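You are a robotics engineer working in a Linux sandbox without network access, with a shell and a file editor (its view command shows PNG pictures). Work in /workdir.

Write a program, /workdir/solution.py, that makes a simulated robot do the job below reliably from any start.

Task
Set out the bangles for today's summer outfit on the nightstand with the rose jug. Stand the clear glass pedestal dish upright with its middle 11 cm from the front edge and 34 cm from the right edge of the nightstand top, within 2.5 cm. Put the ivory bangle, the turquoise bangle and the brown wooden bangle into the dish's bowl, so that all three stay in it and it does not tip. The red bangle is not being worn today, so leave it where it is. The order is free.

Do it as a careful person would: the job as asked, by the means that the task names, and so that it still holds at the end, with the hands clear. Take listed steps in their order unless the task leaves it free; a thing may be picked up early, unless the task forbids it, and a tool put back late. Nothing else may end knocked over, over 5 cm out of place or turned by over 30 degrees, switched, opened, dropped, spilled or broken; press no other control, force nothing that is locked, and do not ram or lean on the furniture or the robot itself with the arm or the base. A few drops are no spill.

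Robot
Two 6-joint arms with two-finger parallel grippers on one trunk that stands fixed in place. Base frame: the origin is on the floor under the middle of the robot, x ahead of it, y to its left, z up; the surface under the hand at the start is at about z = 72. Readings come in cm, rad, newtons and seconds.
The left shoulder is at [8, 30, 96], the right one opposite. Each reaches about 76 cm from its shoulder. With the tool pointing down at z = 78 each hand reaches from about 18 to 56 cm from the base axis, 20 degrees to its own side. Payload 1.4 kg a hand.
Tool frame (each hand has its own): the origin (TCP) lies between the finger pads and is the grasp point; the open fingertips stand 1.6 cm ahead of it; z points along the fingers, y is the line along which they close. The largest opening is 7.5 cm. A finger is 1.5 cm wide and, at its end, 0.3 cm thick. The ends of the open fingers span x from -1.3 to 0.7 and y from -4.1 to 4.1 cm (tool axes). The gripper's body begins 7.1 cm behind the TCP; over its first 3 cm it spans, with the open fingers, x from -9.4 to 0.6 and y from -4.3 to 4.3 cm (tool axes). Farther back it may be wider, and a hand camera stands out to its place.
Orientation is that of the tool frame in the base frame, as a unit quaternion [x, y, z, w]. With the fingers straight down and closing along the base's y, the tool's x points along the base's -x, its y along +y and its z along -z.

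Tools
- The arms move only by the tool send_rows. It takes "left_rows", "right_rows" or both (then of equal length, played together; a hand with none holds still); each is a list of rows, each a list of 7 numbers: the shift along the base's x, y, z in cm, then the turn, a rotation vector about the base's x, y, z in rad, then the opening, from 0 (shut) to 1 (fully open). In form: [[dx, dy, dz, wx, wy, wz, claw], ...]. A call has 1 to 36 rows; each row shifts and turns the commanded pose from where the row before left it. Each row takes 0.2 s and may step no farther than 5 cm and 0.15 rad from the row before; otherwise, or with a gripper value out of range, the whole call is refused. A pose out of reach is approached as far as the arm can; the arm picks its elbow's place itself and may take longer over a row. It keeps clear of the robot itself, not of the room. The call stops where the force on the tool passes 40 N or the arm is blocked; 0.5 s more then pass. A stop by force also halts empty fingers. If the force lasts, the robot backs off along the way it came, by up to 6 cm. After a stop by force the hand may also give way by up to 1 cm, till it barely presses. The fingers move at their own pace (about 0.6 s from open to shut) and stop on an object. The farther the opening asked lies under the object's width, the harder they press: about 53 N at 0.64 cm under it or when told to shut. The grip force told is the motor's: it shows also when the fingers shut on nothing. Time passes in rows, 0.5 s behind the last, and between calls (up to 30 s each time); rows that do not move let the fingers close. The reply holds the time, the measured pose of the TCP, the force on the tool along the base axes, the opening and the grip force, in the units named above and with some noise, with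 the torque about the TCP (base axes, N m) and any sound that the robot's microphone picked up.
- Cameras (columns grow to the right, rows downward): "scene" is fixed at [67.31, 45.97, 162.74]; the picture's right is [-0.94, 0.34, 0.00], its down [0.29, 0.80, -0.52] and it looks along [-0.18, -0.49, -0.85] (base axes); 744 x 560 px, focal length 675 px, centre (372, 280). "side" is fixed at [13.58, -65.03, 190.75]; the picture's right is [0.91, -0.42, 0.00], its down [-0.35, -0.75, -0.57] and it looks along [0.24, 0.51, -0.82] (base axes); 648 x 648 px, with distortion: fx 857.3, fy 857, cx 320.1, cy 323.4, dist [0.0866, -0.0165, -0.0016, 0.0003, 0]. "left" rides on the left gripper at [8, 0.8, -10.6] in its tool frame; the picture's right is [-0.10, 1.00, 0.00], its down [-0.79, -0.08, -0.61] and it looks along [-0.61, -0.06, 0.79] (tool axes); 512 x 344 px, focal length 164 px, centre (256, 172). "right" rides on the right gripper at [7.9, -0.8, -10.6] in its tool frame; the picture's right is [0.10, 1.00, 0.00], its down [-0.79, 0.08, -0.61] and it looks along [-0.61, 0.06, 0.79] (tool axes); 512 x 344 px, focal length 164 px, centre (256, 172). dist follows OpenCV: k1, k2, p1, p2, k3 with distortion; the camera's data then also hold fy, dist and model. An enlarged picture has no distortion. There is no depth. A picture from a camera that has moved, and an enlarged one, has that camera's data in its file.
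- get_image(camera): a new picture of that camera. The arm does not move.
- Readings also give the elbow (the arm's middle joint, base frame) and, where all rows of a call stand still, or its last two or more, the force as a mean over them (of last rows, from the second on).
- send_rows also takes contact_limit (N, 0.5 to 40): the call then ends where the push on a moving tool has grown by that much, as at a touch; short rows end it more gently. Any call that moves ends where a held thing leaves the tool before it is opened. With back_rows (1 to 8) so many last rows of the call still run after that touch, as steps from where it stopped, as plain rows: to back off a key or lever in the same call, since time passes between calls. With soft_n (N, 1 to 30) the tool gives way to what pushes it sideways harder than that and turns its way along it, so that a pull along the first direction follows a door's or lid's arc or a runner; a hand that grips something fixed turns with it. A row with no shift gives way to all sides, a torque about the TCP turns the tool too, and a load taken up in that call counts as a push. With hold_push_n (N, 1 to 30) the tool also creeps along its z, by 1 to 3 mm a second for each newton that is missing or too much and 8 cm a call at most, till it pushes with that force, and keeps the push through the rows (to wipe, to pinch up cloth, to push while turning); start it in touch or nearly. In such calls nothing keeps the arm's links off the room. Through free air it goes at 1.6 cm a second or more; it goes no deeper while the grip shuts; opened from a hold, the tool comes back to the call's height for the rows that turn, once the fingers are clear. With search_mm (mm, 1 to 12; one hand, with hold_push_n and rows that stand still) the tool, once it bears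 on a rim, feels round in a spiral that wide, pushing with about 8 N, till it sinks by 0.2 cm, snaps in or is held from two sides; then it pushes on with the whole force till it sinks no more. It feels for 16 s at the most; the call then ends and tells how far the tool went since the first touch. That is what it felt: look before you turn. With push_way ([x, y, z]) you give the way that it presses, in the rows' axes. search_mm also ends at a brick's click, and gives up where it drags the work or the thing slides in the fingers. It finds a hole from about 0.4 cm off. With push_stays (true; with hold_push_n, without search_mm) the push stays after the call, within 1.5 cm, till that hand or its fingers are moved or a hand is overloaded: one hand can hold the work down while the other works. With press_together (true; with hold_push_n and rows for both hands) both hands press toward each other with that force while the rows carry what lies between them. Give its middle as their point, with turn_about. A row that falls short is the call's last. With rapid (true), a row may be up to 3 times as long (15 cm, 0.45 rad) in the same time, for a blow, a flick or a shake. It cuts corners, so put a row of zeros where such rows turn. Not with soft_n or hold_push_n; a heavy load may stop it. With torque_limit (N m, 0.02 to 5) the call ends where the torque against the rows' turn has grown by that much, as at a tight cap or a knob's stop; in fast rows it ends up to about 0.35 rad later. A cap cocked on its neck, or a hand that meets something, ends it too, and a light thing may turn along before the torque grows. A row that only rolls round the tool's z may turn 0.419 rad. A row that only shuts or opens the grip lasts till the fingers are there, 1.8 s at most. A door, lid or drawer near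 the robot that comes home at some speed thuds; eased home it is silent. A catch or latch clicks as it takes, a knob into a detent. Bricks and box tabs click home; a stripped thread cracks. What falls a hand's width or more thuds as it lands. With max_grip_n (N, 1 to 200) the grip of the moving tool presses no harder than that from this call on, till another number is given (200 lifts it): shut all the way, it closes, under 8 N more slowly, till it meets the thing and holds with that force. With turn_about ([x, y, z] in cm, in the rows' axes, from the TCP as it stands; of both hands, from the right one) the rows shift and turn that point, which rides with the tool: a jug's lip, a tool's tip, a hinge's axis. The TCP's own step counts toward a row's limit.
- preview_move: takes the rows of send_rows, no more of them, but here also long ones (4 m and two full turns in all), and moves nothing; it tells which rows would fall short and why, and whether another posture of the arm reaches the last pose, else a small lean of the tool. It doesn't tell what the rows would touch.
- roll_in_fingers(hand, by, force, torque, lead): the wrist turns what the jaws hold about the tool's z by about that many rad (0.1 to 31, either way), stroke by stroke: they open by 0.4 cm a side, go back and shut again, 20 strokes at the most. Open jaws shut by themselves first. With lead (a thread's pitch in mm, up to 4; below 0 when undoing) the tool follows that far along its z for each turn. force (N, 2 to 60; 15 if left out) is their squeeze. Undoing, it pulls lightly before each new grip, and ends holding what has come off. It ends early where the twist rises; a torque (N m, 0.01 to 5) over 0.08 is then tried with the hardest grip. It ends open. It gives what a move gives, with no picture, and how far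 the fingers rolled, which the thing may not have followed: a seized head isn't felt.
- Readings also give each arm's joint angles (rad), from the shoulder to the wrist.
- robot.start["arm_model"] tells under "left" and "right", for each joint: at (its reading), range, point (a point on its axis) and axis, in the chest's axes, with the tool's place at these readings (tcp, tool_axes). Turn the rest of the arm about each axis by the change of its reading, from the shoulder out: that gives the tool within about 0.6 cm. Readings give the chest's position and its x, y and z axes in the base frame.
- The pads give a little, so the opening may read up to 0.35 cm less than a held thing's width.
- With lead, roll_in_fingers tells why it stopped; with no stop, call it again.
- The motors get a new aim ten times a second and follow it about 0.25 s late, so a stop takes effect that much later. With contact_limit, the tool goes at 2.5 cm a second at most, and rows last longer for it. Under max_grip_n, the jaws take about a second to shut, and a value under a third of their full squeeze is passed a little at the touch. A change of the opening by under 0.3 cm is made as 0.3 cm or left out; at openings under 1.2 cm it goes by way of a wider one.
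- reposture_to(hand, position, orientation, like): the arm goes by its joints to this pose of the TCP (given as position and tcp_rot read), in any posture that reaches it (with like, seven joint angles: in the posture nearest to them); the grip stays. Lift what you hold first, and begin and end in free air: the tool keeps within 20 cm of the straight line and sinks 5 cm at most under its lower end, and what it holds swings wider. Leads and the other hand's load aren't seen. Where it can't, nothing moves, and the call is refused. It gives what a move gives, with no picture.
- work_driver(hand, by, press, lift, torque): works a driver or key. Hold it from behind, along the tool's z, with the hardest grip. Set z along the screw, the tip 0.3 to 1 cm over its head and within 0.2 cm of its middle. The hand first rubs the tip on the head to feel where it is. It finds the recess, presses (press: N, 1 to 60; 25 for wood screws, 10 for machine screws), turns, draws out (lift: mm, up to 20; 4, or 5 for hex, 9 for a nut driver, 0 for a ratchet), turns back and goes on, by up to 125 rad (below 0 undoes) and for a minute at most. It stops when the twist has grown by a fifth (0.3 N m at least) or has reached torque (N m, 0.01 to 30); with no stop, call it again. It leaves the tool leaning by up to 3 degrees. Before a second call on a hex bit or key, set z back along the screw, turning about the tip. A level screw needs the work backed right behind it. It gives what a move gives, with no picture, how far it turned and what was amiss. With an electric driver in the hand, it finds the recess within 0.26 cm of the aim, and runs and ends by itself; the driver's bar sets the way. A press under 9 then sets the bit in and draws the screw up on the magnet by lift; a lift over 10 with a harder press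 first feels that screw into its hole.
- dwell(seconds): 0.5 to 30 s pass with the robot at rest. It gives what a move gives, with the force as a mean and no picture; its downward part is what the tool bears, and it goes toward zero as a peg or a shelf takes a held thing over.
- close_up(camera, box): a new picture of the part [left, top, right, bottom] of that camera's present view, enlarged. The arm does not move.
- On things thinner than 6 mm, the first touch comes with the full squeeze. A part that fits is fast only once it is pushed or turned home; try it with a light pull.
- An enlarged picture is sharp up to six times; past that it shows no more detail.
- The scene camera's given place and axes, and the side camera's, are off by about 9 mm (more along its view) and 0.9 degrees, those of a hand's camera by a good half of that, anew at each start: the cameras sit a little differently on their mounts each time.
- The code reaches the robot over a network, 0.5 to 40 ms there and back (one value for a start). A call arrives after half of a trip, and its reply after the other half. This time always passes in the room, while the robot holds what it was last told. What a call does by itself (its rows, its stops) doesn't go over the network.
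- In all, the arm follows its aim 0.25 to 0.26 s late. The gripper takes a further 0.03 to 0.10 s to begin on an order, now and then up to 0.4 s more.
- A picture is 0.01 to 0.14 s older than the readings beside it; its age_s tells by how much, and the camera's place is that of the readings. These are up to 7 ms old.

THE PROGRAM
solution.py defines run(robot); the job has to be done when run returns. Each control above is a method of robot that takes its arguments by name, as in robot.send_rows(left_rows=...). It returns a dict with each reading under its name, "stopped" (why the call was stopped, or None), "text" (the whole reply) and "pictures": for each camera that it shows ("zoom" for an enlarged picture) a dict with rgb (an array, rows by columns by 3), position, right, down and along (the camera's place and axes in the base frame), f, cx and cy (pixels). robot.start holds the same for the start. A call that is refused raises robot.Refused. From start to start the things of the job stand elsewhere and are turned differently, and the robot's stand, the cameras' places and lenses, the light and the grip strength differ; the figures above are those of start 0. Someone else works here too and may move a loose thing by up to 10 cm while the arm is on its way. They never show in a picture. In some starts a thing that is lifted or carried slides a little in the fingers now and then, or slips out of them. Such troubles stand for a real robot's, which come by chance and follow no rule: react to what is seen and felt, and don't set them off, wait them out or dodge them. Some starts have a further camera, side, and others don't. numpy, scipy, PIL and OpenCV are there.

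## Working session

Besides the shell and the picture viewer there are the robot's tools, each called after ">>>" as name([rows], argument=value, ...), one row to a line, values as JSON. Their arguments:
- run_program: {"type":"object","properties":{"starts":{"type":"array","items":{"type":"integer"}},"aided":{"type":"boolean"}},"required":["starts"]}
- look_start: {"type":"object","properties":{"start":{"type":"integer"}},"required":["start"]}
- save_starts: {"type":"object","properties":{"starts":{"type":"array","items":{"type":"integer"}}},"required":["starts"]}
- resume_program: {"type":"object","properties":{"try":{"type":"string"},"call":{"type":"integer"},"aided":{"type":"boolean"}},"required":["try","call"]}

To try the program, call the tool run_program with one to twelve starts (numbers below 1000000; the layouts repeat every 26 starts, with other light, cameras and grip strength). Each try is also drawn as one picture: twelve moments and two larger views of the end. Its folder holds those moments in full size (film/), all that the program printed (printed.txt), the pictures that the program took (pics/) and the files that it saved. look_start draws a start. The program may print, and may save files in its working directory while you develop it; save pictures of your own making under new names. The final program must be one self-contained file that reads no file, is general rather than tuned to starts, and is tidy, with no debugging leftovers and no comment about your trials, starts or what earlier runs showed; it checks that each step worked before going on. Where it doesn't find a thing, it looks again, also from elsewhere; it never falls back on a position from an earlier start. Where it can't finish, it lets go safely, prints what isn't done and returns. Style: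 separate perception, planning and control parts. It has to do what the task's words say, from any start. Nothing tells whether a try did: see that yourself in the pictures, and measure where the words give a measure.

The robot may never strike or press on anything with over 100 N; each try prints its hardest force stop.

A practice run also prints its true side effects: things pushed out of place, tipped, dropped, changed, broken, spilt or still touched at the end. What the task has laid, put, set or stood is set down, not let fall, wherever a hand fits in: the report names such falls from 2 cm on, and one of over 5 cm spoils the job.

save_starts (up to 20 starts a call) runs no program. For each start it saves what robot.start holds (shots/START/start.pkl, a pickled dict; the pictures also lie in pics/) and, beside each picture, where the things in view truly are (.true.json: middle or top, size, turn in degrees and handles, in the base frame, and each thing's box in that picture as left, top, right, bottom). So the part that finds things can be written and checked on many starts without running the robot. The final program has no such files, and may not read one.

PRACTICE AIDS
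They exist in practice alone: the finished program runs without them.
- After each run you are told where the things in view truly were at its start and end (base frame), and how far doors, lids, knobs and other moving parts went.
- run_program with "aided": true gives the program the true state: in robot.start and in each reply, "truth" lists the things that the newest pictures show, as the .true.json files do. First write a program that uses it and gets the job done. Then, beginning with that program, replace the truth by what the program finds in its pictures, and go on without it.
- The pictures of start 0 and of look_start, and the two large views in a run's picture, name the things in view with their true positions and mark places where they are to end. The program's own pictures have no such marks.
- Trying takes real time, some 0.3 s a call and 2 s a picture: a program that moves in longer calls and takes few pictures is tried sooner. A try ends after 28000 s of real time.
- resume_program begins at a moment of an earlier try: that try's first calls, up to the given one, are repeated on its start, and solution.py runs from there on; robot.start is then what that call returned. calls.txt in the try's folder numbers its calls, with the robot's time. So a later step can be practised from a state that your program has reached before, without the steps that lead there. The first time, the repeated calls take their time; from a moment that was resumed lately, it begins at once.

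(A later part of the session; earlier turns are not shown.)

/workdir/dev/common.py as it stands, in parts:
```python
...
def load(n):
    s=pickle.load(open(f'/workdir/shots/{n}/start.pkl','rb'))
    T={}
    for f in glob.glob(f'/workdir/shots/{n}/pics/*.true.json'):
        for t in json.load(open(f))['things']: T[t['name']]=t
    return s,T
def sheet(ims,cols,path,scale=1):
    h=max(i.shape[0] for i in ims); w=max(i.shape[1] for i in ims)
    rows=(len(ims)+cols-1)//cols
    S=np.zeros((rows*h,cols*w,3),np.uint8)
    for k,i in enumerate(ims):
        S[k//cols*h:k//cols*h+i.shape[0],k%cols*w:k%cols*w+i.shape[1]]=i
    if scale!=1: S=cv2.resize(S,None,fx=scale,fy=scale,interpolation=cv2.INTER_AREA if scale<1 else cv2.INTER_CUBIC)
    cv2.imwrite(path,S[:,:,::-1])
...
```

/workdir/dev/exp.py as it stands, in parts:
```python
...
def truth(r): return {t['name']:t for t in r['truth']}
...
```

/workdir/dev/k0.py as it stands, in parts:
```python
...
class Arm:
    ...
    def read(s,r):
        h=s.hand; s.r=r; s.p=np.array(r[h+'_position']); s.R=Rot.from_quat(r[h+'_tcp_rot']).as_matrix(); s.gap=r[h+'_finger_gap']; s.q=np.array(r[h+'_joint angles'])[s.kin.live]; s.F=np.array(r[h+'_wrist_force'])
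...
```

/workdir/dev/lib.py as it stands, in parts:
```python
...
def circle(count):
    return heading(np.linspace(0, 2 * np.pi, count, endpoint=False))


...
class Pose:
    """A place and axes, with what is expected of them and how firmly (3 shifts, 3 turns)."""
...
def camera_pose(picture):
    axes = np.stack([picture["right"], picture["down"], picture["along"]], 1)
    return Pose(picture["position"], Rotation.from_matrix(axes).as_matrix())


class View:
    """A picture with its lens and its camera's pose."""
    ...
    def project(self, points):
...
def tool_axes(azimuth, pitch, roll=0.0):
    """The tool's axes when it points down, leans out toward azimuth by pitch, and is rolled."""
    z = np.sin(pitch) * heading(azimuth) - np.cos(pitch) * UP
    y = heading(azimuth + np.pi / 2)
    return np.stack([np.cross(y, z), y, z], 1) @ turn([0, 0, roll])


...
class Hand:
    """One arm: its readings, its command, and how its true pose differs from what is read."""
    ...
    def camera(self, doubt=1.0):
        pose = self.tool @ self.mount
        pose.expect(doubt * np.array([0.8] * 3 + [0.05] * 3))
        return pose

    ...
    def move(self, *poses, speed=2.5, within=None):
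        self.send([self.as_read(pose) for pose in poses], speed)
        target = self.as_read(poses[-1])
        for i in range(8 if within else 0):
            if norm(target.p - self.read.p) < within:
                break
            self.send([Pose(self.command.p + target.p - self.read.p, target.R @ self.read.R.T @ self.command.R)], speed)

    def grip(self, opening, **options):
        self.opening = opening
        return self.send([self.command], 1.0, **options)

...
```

```bash
cd /workdir; cut -c1-220 runs/007_start7/printed.txt | head -70
```

```text
mount left [0.06 0.29 0.04] 0.7
mount right [0. 0. 0.] 0.0
ivory [ 40.5  -20.7   72.53] [ 0.16  0.52  2.35 -0.25  1.52 -0.09]
  see ring 0.02 err [-1.14 -1.5   1.29] [-1.89 -1.36 -3.2 ]
8 ([40.5, -20.7, 72.5], 0) ([48.3, -7.5, 78.4], 0) tool [ 40.01 -25.53  83.06] lag [ -1.54 -17.     0.87] 3.04 [0.9, 0.9, -0.3]
  see ring 0.05 err [-1.52 -1.9   1.59] [-2.17 -2.32 -4.07]
2.5 ([38.4, -24.3, 72.5], 0) ([48.3, -7.5, 78.4], 0) tool [ 40.8  -24.47  76.69] lag [ -1.78 -15.98   0.51] 3.04 [4.4, 1.0, -2.9]
STOP stopped in row 16 (right hand): the force on the tool passed its limit at 40 N (the readings are from after the stop); the commanded pose is now the measured one
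1 ([38.4, -24.3, 72.5], 0) ([48.3, -7.5, 78.4], 0) tool [ 41.63 -23.83  75.07] lag [-5.7  -4.16 -3.21] 3.27 [2.5, 7.5, 11.2]
down ([38.4, -24.3, 72.5], 0) ([48.3, -7.5, 78.4], 0) tool [ 41.64 -23.83  75.05] lag [-5.71 -4.16 -3.44] 3.27 [-0.2, 6.2, 14.7]
down ([38.4, -24.3, 72.5], 0) ([48.3, -7.5, 78.4], 0) tool [ 41.66 -23.82  75.04] lag [-5.73 -4.17 -3.68] 3.27 [-1.4, 5.3, 17.7]
down ([38.4, -24.3, 72.5], 0) ([48.3, -7.5, 78.4], 0) tool [ 41.68 -23.82  75.03] lag [-5.75 -4.17 -3.92] 3.25 [-2.6, 5.8, 18.9]
down ([38.4, -24.3, 72.5], 0) ([48.3, -7.5, 78.4], 0) tool [ 41.68 -23.77  75.04] lag [-5.75 -4.22 -4.18] 3.25 [-3.9, 4.2, 21.9]
down ([38.4, -24.3, 72.5], 0) ([48.3, -7.5, 78.4], 0) tool [ 41.7  -23.77  75.02] lag [-5.77 -4.22 -4.41] 3.25 [-5.5, 4.9, 23.8]
down ([38.4, -24.3, 72.5], 0) ([48.3, -7.5, 78.4], 0) tool [ 41.71 -23.78  75.  ] lag [-5.78 -4.21 -4.64] 3.25 [-6.5, 4.9, 26.7]
down ([38.4, -24.3, 72.5], 0) ([48.3, -7.5, 78.4], 0) tool [ 41.63 -23.8   74.83] lag [-5.7  -4.19 -4.72] 3.25 [-7.0, 4.9, 27.4]
down ([38.4, -24.3, 72.5], 0) ([48.3, -7.5, 78.4], 0) tool [ 41.53 -23.84  74.63] lag [-5.6  -4.15 -4.77] 3.25 [-8.4, 4.5, 30.1]
down ([38.4, -24.3, 72.5], 0) ([48.3, -7.5, 78.4], 0) tool [ 41.53 -23.83  74.6 ] lag [-5.6  -4.16 -4.99] 3.25 [-10.2, 4.1, 33.1]
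  see ring 0.06 err [-3.28 -4.15  1.66] [-1.05 -3.45 -8.61]
   G [ 41.08 -24.01  73.81] [ 39.77 -26.08  74.67]
shut ([38.4, -24.3, 72.5], 0) ([48.3, -7.5, 78.4], 0) tool [ 40.24 -27.49  74.53] lag [-6.07 -2.75 -4.85] 0.0 [-7.0, 0.7, 31.5]
lift ([38.4, -24.3, 72.5], 0) ([48.3, -7.5, 78.4], 0) tool [ 40.61 -24.43  76.16] lag [0.47 0.42 0.65] 0.0 [-0.6, -1.3, -2.7]
  held 0.16 [-0.33  0.24  0.13] [ 3.15 -0.49 -1.96]
up ([38.4, -24.3, 72.5], 0) ([48.3, -7.5, 78.4], 0) tool [ 40.75 -24.33  88.6 ] lag [0.33 0.32 0.71] 0.0 [0.1, -0.5, -2.2]
  see dish 0.11 err [-3.61 -6.06 -0.07] [ -0.24  -0.63 -11.69]
over ([38.4, -24.3, 72.5], 0) ([48.3, -7.5, 78.4], 0) tool [ 49.86 -16.39  87.77] lag [ 0.02  0.36 -0.12] 0.0 [-9.7, -3.9, -0.4]
  held 0.02 [ 0.12 -0.1   0.09] [-2.1   2.81  1.43]
  see dish 0.09 err [-3.24 -4.98 -0.64] [ -3.73   3.18 -10.2 ]
hover ([38.4, -24.3, 72.5], 0) ([48.3, -7.5, 78.4], 0) tool [ 50.53 -13.28  87.59] lag [0.23 0.23 0.09] 0.0 [5.6, 2.3, 0.3]
  see dish 0.1 err [-4.88 -8.61 -0.74] [ -5.49   5.04 -16.84]
low ([38.4, -24.3, 72.5], 0) ([48.3, -7.5, 78.4], 0) tool [ 48.42 -17.75  86.03] lag [-0.04  0.24 -0.47] 0.0 [-4.7, -1.7, 1.3]
   ring est [-1.   -3.27 12.22]
open ([38.4, -24.3, 72.5], 0) ([48.3, -7.5, 78.4], 0) tool [ 48.4  -17.63  86.03] lag [-0.02  0.12 -0.47] 1.69 [-0.6, 0.6, 1.7]
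  see dish 0.14 err [ -6.55 -11.16  -1.24] [ -6.06   8.57 -21.54]
away ([38.4, -24.3, 72.5], 0) ([48.3, -7.5, 78.4], 0) tool [ 46.49 -20.4   88.59] lag [0.24 0.22 0.94] 1.69 [6.2, 1.6, -0.9]
turquoise [40.8   4.1  72.53] [ 0.55  0.7   1.99 -0.07  1.53 -0.07]
  see ring 0.78 err [ 0.14  0.09 -0.24] [0.13 0.49 0.36]
8 ([40.8, 4.1, 72.5], 0) ([48.3, -7.5, 78.4], 0) tool [42.63  7.01 81.46] lag [ 0.15 -0.22  0.48] 3.04 [2.4, -2.3, -1.8]
  see ring 0.76 err [ 0.19  0.14 -0.2 ] [-0.06  0.52  0.52]
2.5 ([40.8, 4.1, 72.5], 0) ([48.3, -7.5, 78.4], 0) tool [42.62  6.97 76.29] lag [-0.04 -0.13 -0.3 ] 3.04 [-3.2, 2.4, 1.1]
1 ([40.8, 4.1, 72.5], 0) ([48.3, -7.5, 78.4], 0) tool [42.54  6.97 74.75] lag [ 0.27 -0.27  0.29] 3.04 [-0.2, 0.7, -0.6]
down ([40.8, 4.1, 72.5], 0) ([48.3, -7.5, 78.4], 0) tool [42.61  6.94 74.77] lag [ 0.2  -0.24  0.02] 3.04 [-1.2, 0.7, 0.8]
down ([40.8, 4.1, 72.5], 0) ([48.3, -7.5, 78.4], 0) tool [42.72  6.79 74.82] lag [ 0.09 -0.09 -0.28] 3.04 [1.0, 0.3, 1.2]
down ([40.8, 4.1, 72.5], 0) ([48.3, -7.5, 78.4], 0) tool [42.79  6.75 74.62] lag [ 0.02 -0.05 -0.33] 3.04 [-1.7, 1.3, 3.6]
down ([40.8, 4.1, 72.5], 0) ([48.3, -7.5, 78.4], 0) tool [42.83  6.87 74.39] lag [-0.02 -0.17 -0.35] 3.04 [-1.1, -0.5, 1.1]
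down ([40.8, 4.1, 72.5], 0) ([48.3, -7.5, 78.4], 0) tool [42.77  6.82 74.11] lag [ 0.04 -0.12 -0.32] 3.04 [-1.5, 1.0, 1.4]
down ([40.8, 4.1, 72.5], 0) ([48.3, -7.5, 78.4], 0) tool [42.77  6.83 73.83] lag [ 0.04 -0.13 -0.29] 3.04 [-1.5, 1.0, 1.3]
down ([40.8, 4.1, 72.5], 0) ([48.3, -7.5, 78.4], 0) tool [42.75  6.79 73.61] lag [ 0.06 -0.09 -0.32] 3.04 [-0.9, 0.5, 3.4]
down ([40.8, 4.1, 72.5], 0) ([48.3, -7.5, 78.4], 0) tool [42.76  6.81 73.6 ] lag [ 0.05 -0.11 -0.56] 3.04 [-2.2, 1.4, 3.3]
down ([40.8, 4.1, 72.5], 0) ([48.3, -7.5, 78.4], 0) tool [42.77  6.83 73.58] lag [ 0.04 -0.13 -0.79] 3.04 [-4.1, 3.3, 6.2]
  see ring 0.62 err [ 0.12  0.07 -0.14] [-0.04  0.44  0.32]
   G [42.56  6.97 73.81] [42.7   6.76 73.64]
shut ([41.5, 3.5, 72.5], 0) ([48.3, -7.5, 78.4], 0) tool [43.04  6.58 73.67] lag [-0.3   0.05 -0.82] 0.99 [-3.2, 1.2, 4.2]
lift ([40.5, 4.2, 74.9], 2) ([48.3, -7.5, 78.4], 0) tool [42.18  7.2  76.08] lag [ 0.38 -0.23  0.73] 0.99 [1.3, -1.1, -3.3]
  held 0.5 [-0.68 -0.01  0.4 ] [-0.02  0.31  0.02]
up ([40.6, 4.1, 87.3], 3) ([48.3, -7.5, 78.4], 0) tool [42.36  7.16 88.56] lag [ 0.2  -0.19  0.75] 0.99 [-0.2, -1.2, -4.6]
  see dish 0.73 err [ 0.13  0.03 -0.29] [0.26 0.43 0.29]
over ([48.3, -7.4, 87.8], 0) ([48.3, -7.5, 78.4], 0) tool [50.14 -4.74 88.95] lag [-0.   -0.18 -0.38] 0.99 [-6.3, 5.0, -2.1]
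  held 0.23 [ 0.08  0.06 -0.03] [-0.25  3.51  0.15]
  see dish 0.72 err [ 0.11 -0.04 -0.31] [0.51 0.41 0.16]
hover ([48.2, -7.4, 86.4], 0) ([48.3, -7.5, 78.4], 0) tool [50.07 -4.74 87.56] lag [ 0.08 -0.11  0.05] 0.99 [-3.4, 2.6, -0.4]
  see dish 0.78 err [ 0.09 -0.07 -0.31] [0.47 0.4  0.1 ]
low ([48.2, -7.5, 85.1], 1) ([48.3, -7.5, 78.4], 0) tool [50.1  -4.81 86.19] lag [-0.1  -0.11 -0.62] 0.99 [3.6, -2.6, 1.5]
   ring est [-0.07 -0.03 13.06]
open ([48.3, -7.5, 83.1], 1) ([48.3, -7.5, 78.4], 0) tool [50.17 -4.77 86.1 ] lag [-0.17 -0.15 -0.53] 1.69 [1.0, -0.9, 0.9]
  see dish 0.74 err [ 0.   -0.11 -0.42] [ 0.39  0.53 -0.05]
away ([48.3, -7.5, 83.1], 1) ([48.3, -7.5, 78.4], 0) tool [49.91 -4.63 88.78] lag [ 0.17 -0.18  1.21] 1.69 [0.5, 1.4, -2.5]
wooden [43.1  20.   72.53] [ 0.16  0.58  2.23 -0.19  1.52 -0.09]
  see ring 0.66 err [ 0.16  0.01 -0.16] [-0.92  0.63  0.48]
8 ([43.1, 20.0, 72.5], 0) ([48.3, -7.5, 78.4], 0) tool [43.82 23.46 82.01] lag [-0.26 -0.05 -0.5 ] 3.19 [1.0, -1.0, 0.7]
```

View /workdir/runs/007_start7/sheet.png

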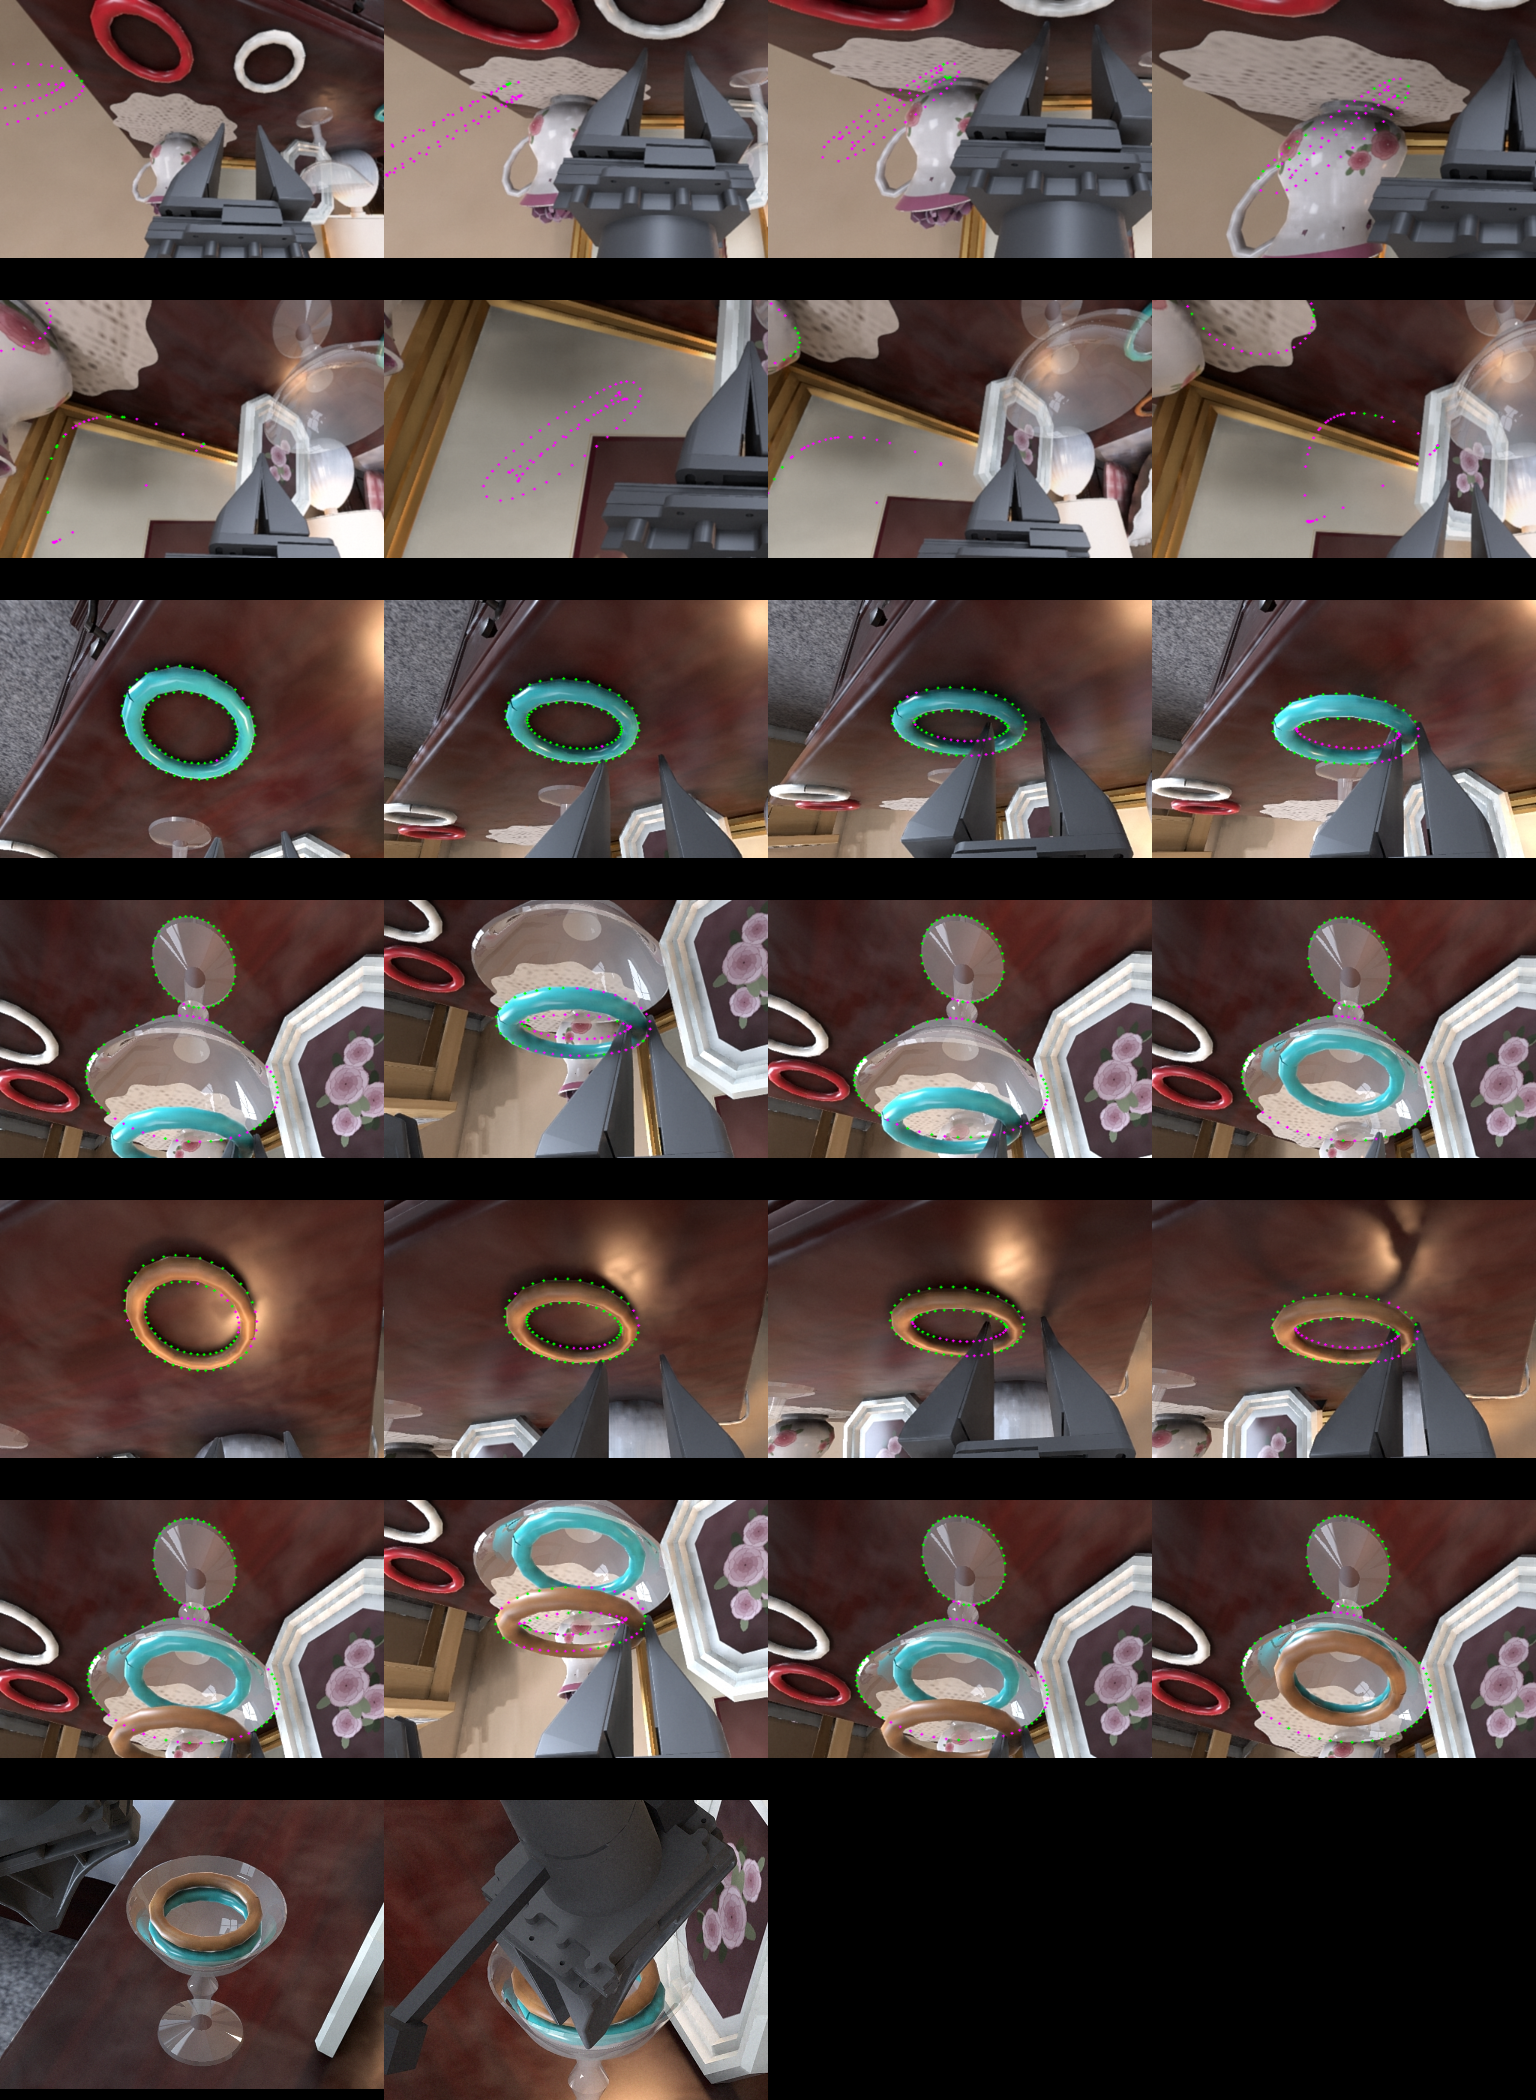

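View /workdir/runs/007_start7/film.png

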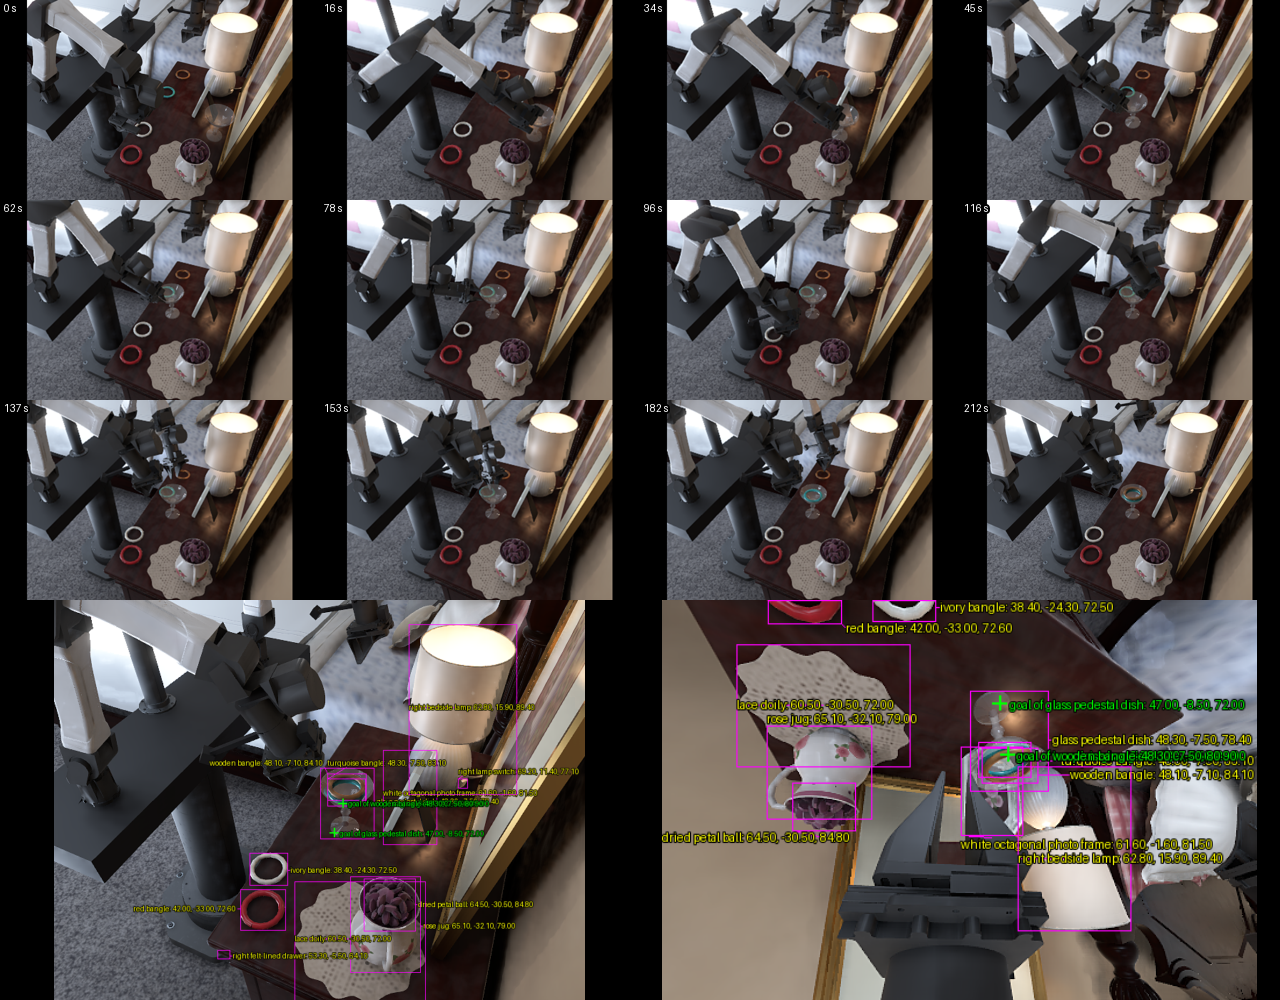

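```bash
cd /workdir; cat > solution.py <<'EOF'
import sys; sys.path.insert(0,'/workdir/dev')
from exp import *
def run(robot):
    D={'start':{k:v for k,v in robot.start.items()}}
    hands={s:Hand(robot,s) for s in ('left','right')}
    def snap(tag,cams):
        D[tag]={}
        for c in cams:
            r=robot.get_image(camera=c); D[tag][c]=r['pictures'][c]
        return r
    for s,h in hands.items():
        k=1 if s=='left' else -1
        h.move(Pose([31,k*30,93],tool_axes(0,0.1)),Pose([35,k*22,100],tool_axes(-k*0.25,0.52)),speed=4)
        print(s,h.read.p,h.command.p,h.angles)
    r=snap('ahead',list(robot.start['pictures'])); print(list(r.keys()))
    D['fingers']={}
    for s,h in hands.items():
        L=[]
        for g in (7.5,3.2):
            h.grip(g); L.append((robot.close_up(camera=s,box=[156,100,356,234])['pictures']['zoom'],h.gap))
        D['fingers'][s]=L
    D['read']={s:(h.read.p,h.read.R) for s,h in hands.items()}
    for s,h in hands.items():
        k=1 if s=='left' else -1
        h.move(Pose([36,k*24,98],tool_axes(-k*0.9,0.0)),speed=4)
        print(s,h.read.p,h.command.p,h.angles)
    snap('across',['left','right'])
    pickle.dump(D,open('data.pkl','wb'))
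EOF
```

```text
(no output)
```

>>> run_program(starts=[0,1,2], aided=true)

```text
start 0: the program ran to its end; ended at 11 s after 18 calls; force stops 0; side effects: none; picture: runs/008_start0/film.png
truly, at the start (base frame, cm): glass pedestal dish middle [68.0, -6.5, 78.4], turned -90.0 degrees; right nightstand top top [45.0, -0.5, 72.0], turned -90.0 degrees; ivory bangle middle [41.7, -14.8, 72.5], turned 10.0 degrees; glass compote top [68.0, -6.5, 80.9], turned -90.0 degrees; turquoise bangle middle [40.7, 9.2, 72.5], turned 176.0 degrees; wooden bangle middle [47.3, 27.8, 72.5], turned 30.0 degrees; red bangle middle [42.0, -28.0, 72.6], turned -90.0 degrees; dried petal ball middle [64.5, -25.5, 84.8], turned -90.0 degrees; right bedside lamp middle [62.8, 20.9, 89.4], turned -90.0 degrees; lace doily middle [60.5, -25.5, 72.0], its own corners [[55.0, -15.2, 72.1], [50.2, -31.0, 72.1], [70.8, -31.0, 72.1], [70.9, -20.0, 72.1]], 100% lying open; rose jug middle [65.1, -27.1, 79.0], turned -70.0 degrees; white octagonal photo frame middle [61.6, 3.4, 81.5], turned -93.0 degrees; right lamp switch middle [69.2, 16.4, 77.1], turned to 12.0 degrees (shut -12.0, open 12.0)
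truly, at the end (base frame, cm): glass pedestal dish middle [68.0, -6.5, 78.4], turned -90.0 degrees; right nightstand top top [45.0, -0.5, 72.0], turned -90.0 degrees; ivory bangle middle [41.7, -14.8, 72.5], turned 10.0 degrees; glass compote top [68.0, -6.5, 80.9], turned -90.0 degrees; turquoise bangle middle [40.7, 9.2, 72.5], turned 176.0 degrees; wooden bangle middle [47.3, 27.8, 72.5], turned 30.0 degrees; red bangle middle [42.0, -28.0, 72.6], turned -90.0 degrees; dried petal ball middle [64.5, -25.5, 84.8], turned -90.0 degrees; right bedside lamp middle [62.8, 20.9, 89.4], turned -90.0 degrees; rose jug middle [65.1, -27.1, 79.0], turned -70.0 degrees; white octagonal photo frame middle [61.6, 3.4, 81.5], turned -93.0 degrees; lace doily middle [60.5, -25.5, 72.0], its own corners [[55.0, -15.2, 72.1], [50.2, -31.0, 72.1], [70.8, -31.0, 72.1], [70.9, -20.0, 72.1]], 100% lying open; right lamp switch middle [69.2, 16.4, 77.1], turned to 12.0 degrees (shut -12.0, open 12.0)
truly, parts that move: right lamp switch turns from -12 (shut) to 12 (open) degrees: 12 at the start, 12 to 12 on the way, 12 at the end
left [34.7  22.1  99.39] [ 35.  22. 100.] [ 0.27 -0.19  1.97  0.87  1.58  0.02]
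right [ 34.67 -22.09  99.4 ] [ 35. -22. 100.] [ 0.27 -0.19  1.98  0.86  1.58  0.02]
['stopped', 'text', 'taken', 'truth', 'pictures']
left [35.87 24.01 98.09] [36. 24. 98.] [ 0.28  0.26  1.53  1.35  1.57 -0.61]
right [ 36.   -24.1   98.06] [ 36. -24.  98.] [ 0.27  0.26  1.53  1.35  1.57 -0.61]

start 1: the program ran to its end; ended at 12 s after 18 calls; force stops 0; side effects: none; picture: runs/008_start1/film.png
truly, at the start (base frame, cm): glass pedestal dish middle [68.0, -11.5, 78.4], turned -90.0 degrees; right nightstand top top [45.0, -5.5, 72.0], turned -90.0 degrees; ivory bangle middle [43.0, -22.0, 72.5], turned -90.0 degrees; glass compote top [68.0, -11.5, 80.9], turned -90.0 degrees; turquoise bangle middle [41.8, 3.1, 72.5], turned 92.0 degrees; wooden bangle middle [44.2, 27.0, 72.5], turned 63.0 degrees; red bangle middle [42.0, -33.0, 72.6], turned -90.0 degrees; dried petal ball middle [64.5, -30.5, 84.8], turned -90.0 degrees; lace doily middle [60.5, -30.5, 72.0], its own corners [[55.0, -20.2, 72.1], [50.2, -36.0, 72.1], [70.8, -36.0, 72.1], [70.9, -25.0, 72.1]], 100% lying open; rose jug middle [65.1, -32.1, 79.0], turned -70.0 degrees; right bedside lamp middle [62.8, 15.9, 89.4], turned -90.0 degrees; white octagonal photo frame middle [61.6, -1.6, 81.5], turned -93.0 degrees; right lamp switch middle [69.2, 11.4, 77.1], turned to 12.0 degrees (shut -12.0, open 12.0); right felt-lined drawer middle [53.3, -5.5, 64.1], slid to 0.0 (shut 0.0, open 27.0); right pull-out tray middle [57.8, -5.5, 58.3], slid to 0.0 (shut 0.0, open 26.0)
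truly, at the end (base frame, cm): glass pedestal dish middle [68.0, -11.5, 78.4], turned -90.0 degrees; right nightstand top top [45.0, -5.5, 72.0], turned -90.0 degrees; ivory bangle middle [43.0, -22.0, 72.5], turned -90.0 degrees; glass compote top [68.0, -11.5, 80.9], turned -90.0 degrees; turquoise bangle middle [41.8, 3.1, 72.5], turned 92.0 degrees; wooden bangle middle [44.2, 27.0, 72.5], turned 63.0 degrees; red bangle middle [42.0, -33.0, 72.6], turned -90.0 degrees; dried petal ball middle [64.5, -30.5, 84.8], turned -90.0 degrees; right bedside lamp middle [62.8, 15.9, 89.4], turned -90.0 degrees; rose jug middle [65.1, -32.1, 79.0], turned -70.0 degrees; lace doily middle [60.5, -30.5, 72.0], its own corners [[55.0, -20.2, 72.1], [50.2, -36.0, 72.1], [70.8, -36.0, 72.1], [70.9, -25.0, 72.1]], 100% lying open; white octagonal photo frame middle [61.6, -1.6, 81.5], turned -93.0 degrees; right lamp switch middle [69.2, 11.4, 77.1], turned to 12.0 degrees (shut -12.0, open 12.0); right felt-lined drawer middle [53.3, -5.5, 64.1], slid to 0.0 (shut 0.0, open 27.0)
truly, parts that move: right lamp switch turns from -12 (shut) to 12 (open) degrees: 12 at the start, 12 to 12 on the way, 12 at the end; right felt-lined drawer slides from 0 (shut) to 270 (open) mm: 0 at the start, 0 to 0 on the way, 0 at the end; right pull-out tray slides from 0 (shut) to 260 (open) mm: 0 at the start, 0 to 0 on the way, 0 at the end
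left [34.54 22.14 99.46] [ 35.  22. 100.] [ 0.27 -0.2   1.98  0.87  1.57  0.01]
right [ 34.76 -22.05  99.41] [ 35. -22. 100.] [ 0.27 -0.19  1.97  0.87  1.58  0.02]
['stopped', 'text', 'taken', 'truth', 'pictures']
left [35.92 24.1  97.95] [36. 24. 98.] [ 0.28  0.26  1.53  1.35  1.57 -0.62]
right [ 35.99 -24.08  97.96] [ 36. -24.  98.] [ 0.28  0.26  1.53  1.35  1.57 -0.62]

start 2: the program ran to its end; ended at 11 s after 18 calls; force stops 0; side effects: none; picture: runs/008_start2/film.png
truly, at the start (base frame, cm): glass pedestal dish middle [68.0, -6.5, 78.4], turned -90.0 degrees; right nightstand top top [45.0, -0.5, 72.0], turned -90.0 degrees; ivory bangle middle [40.7, -16.9, 72.5], turned -110.0 degrees; glass compote top [68.0, -6.5, 80.9], turned -90.0 degrees; turquoise bangle middle [46.7, 8.7, 72.5], turned -53.0 degrees; wooden bangle middle [42.7, 21.6, 72.5], turned 89.0 degrees; red bangle middle [42.0, -28.0, 72.6], turned -90.0 degrees; dried petal ball middle [64.5, -25.5, 84.8], turned -90.0 degrees; right bedside lamp middle [62.8, 20.9, 89.4], turned -90.0 degrees; lace doily middle [60.5, -25.5, 72.0], its own corners [[55.0, -15.2, 72.1], [50.2, -31.0, 72.1], [70.8, -31.0, 72.1], [70.9, -20.0, 72.1]], 100% lying open; rose jug middle [65.1, -27.1, 79.0], turned -70.0 degrees; white octagonal photo frame middle [61.6, 3.4, 81.5], turned -93.0 degrees; right felt-lined drawer middle [53.3, -0.5, 64.1], slid to 0.0 (shut 0.0, open 27.0)
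truly, at the end (base frame, cm): glass pedestal dish middle [68.0, -6.5, 78.4], turned -90.0 degrees; ivory bangle middle [40.7, -16.9, 72.5], turned -110.0 degrees; glass compote top [68.0, -6.5, 80.9], turned -90.0 degrees; turquoise bangle middle [46.7, 8.7, 72.5], turned -53.0 degrees; wooden bangle middle [42.7, 21.6, 72.5], turned 89.0 degrees; red bangle middle [42.0, -28.0, 72.6], turned -90.0 degrees; dried petal ball middle [64.5, -25.5, 84.8], turned -90.0 degrees; right bedside lamp middle [62.8, 20.9, 89.4], turned -90.0 degrees; rose jug middle [65.1, -27.1, 79.0], turned -70.0 degrees; white octagonal photo frame middle [61.6, 3.4, 81.5], turned -93.0 degrees; lace doily middle [60.5, -25.5, 72.0], its own corners [[55.0, -15.2, 72.1], [50.2, -31.0, 72.1], [70.8, -31.0, 72.1], [70.9, -20.0, 72.1]], 100% lying open; right felt-lined drawer middle [53.3, -0.5, 64.1], slid to 0.0 (shut 0.0, open 27.0)
truly, parts that move: right felt-lined drawer slides from 0 (shut) to 270 (open) mm: 0 at the start, 0 to 0 on the way, 0 at the end
left [34.72 22.17 99.52] [ 35.  22. 100.] [ 0.27 -0.19  1.97  0.86  1.57  0.01]
right [ 34.77 -22.11  99.57] [ 35. -22. 100.] [ 0.27 -0.2   1.97  0.86  1.58  0.02]
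['stopped', 'text', 'taken', 'truth', 'pictures']
left [35.82 24.09 98.02] [36. 24. 98.] [ 0.27  0.25  1.54  1.35  1.56 -0.62]
right [ 35.87 -24.02  98.08] [ 36. -24.  98.] [ 0.28  0.26  1.53  1.35  1.56 -0.62]
```

```bash
cd /workdir; cat > dev/t7.py <<'EOF'
from common import *
ims=[]
for n in (0,1,2):
    D=pickle.load(open(f'/workdir/runs/008_start{n}/data.pkl','rb'))
    for tag in ('ahead','across'):
        for s in ('left','right'): ims.append(D[tag][s]['rgb'])
sheet(ims,4,'/workdir/view/a.png',0.9)
EOF
cd dev; python t7.py
```

```text
(no output)
```

View /workdir/view/a.png

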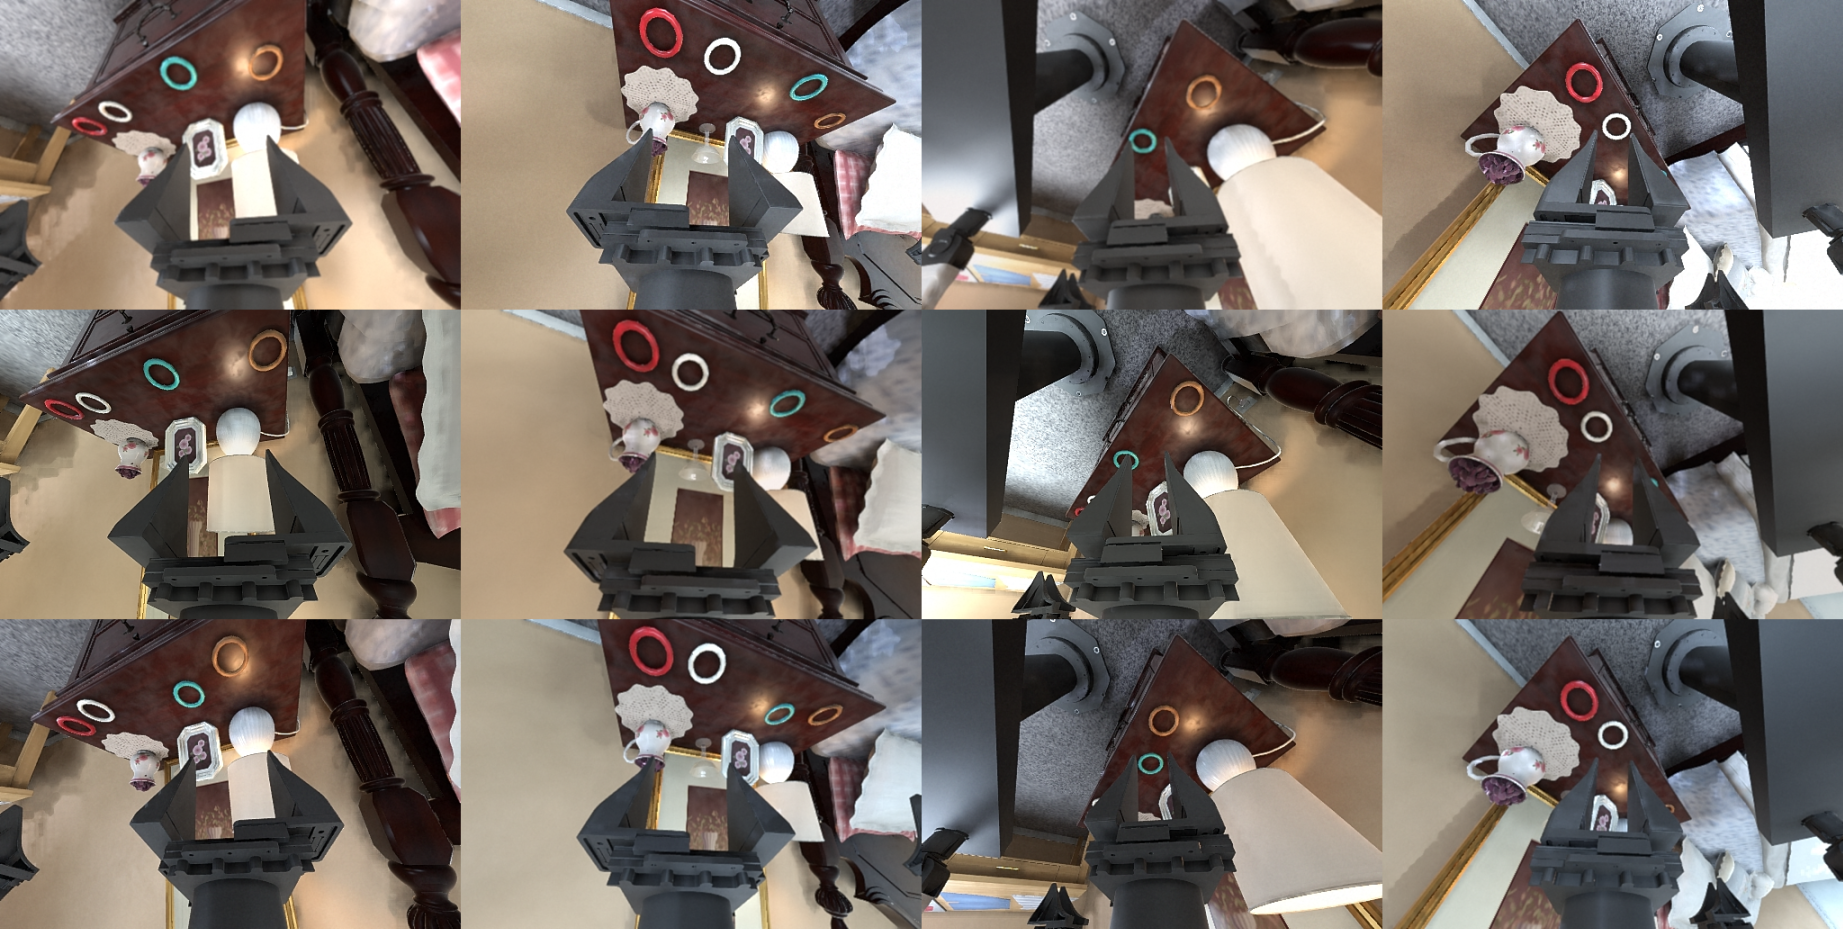

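```bash
cd /workdir; python - <<'EOF'
s=open('solution.py').read()
s=s.replace("        print(s,h.read.p,h.command.p,h.angles)\n","").replace("; print(list(r.keys()))","""
    T=truth(robot.start); T.update(truth(r)); top=np.array(T['right nightstand top']['top']); D['dishzoom']={}
    for c,p in D['ahead'].items():
        v=View(p,camera_pose(p)); px=v.project(top+[23,-6,7]+13*circle(12)@v.camera.R.T)
        lo=np.clip(px.min(0),0,v.size-40); hi=np.clip(px.max(0),lo+40,v.size)
        D['dishzoom'][c]=robot.close_up(camera=c,box=[int(x) for x in (*lo,*hi)])['pictures']['zoom']""")
open('solution.py','w').write(s)
EOF
cat solution.py | head -30
```

```text
import sys; sys.path.insert(0,'/workdir/dev')
from exp import *
def run(robot):
    D={'start':{k:v for k,v in robot.start.items()}}
    hands={s:Hand(robot,s) for s in ('left','right')}
    def snap(tag,cams):
        D[tag]={}
        for c in cams:
            r=robot.get_image(camera=c); D[tag][c]=r['pictures'][c]
        return r
    for s,h in hands.items():
        k=1 if s=='left' else -1
        h.move(Pose([31,k*30,93],tool_axes(0,0.1)),Pose([35,k*22,100],tool_axes(-k*0.25,0.52)),speed=4)
    r=snap('ahead',list(robot.start['pictures']))
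    T=truth(robot.start); T.update(truth(r)); top=np.array(T['right nightstand top']['top']); D['dishzoom']={}
    for c,p in D['ahead'].items():
        v=View(p,camera_pose(p)); px=v.project(top+[23,-6,7]+13*circle(12)@v.camera.R.T)
        lo=np.clip(px.min(0),0,v.size-40); hi=np.clip(px.max(0),lo+40,v.size)
        D['dishzoom'][c]=robot.close_up(camera=c,box=[int(x) for x in (*lo,*hi)])['pictures']['zoom']
    D['fingers']={}
    for s,h in hands.items():
        L=[]
        for g in (7.5,3.2):
            h.grip(g); L.append((robot.close_up(camera=s,box=[156,100,356,234])['pictures']['zoom'],h.gap))
        D['fingers'][s]=L
    D['read']={s:(h.read.p,h.read.R) for s,h in hands.items()}
    for s,h in hands.items():
        k=1 if s=='left' else -1
        h.move(Pose([36,k*24,98],tool_axes(-k*0.9,0.0)),speed=4)
    snap('across',['left','right'])
```

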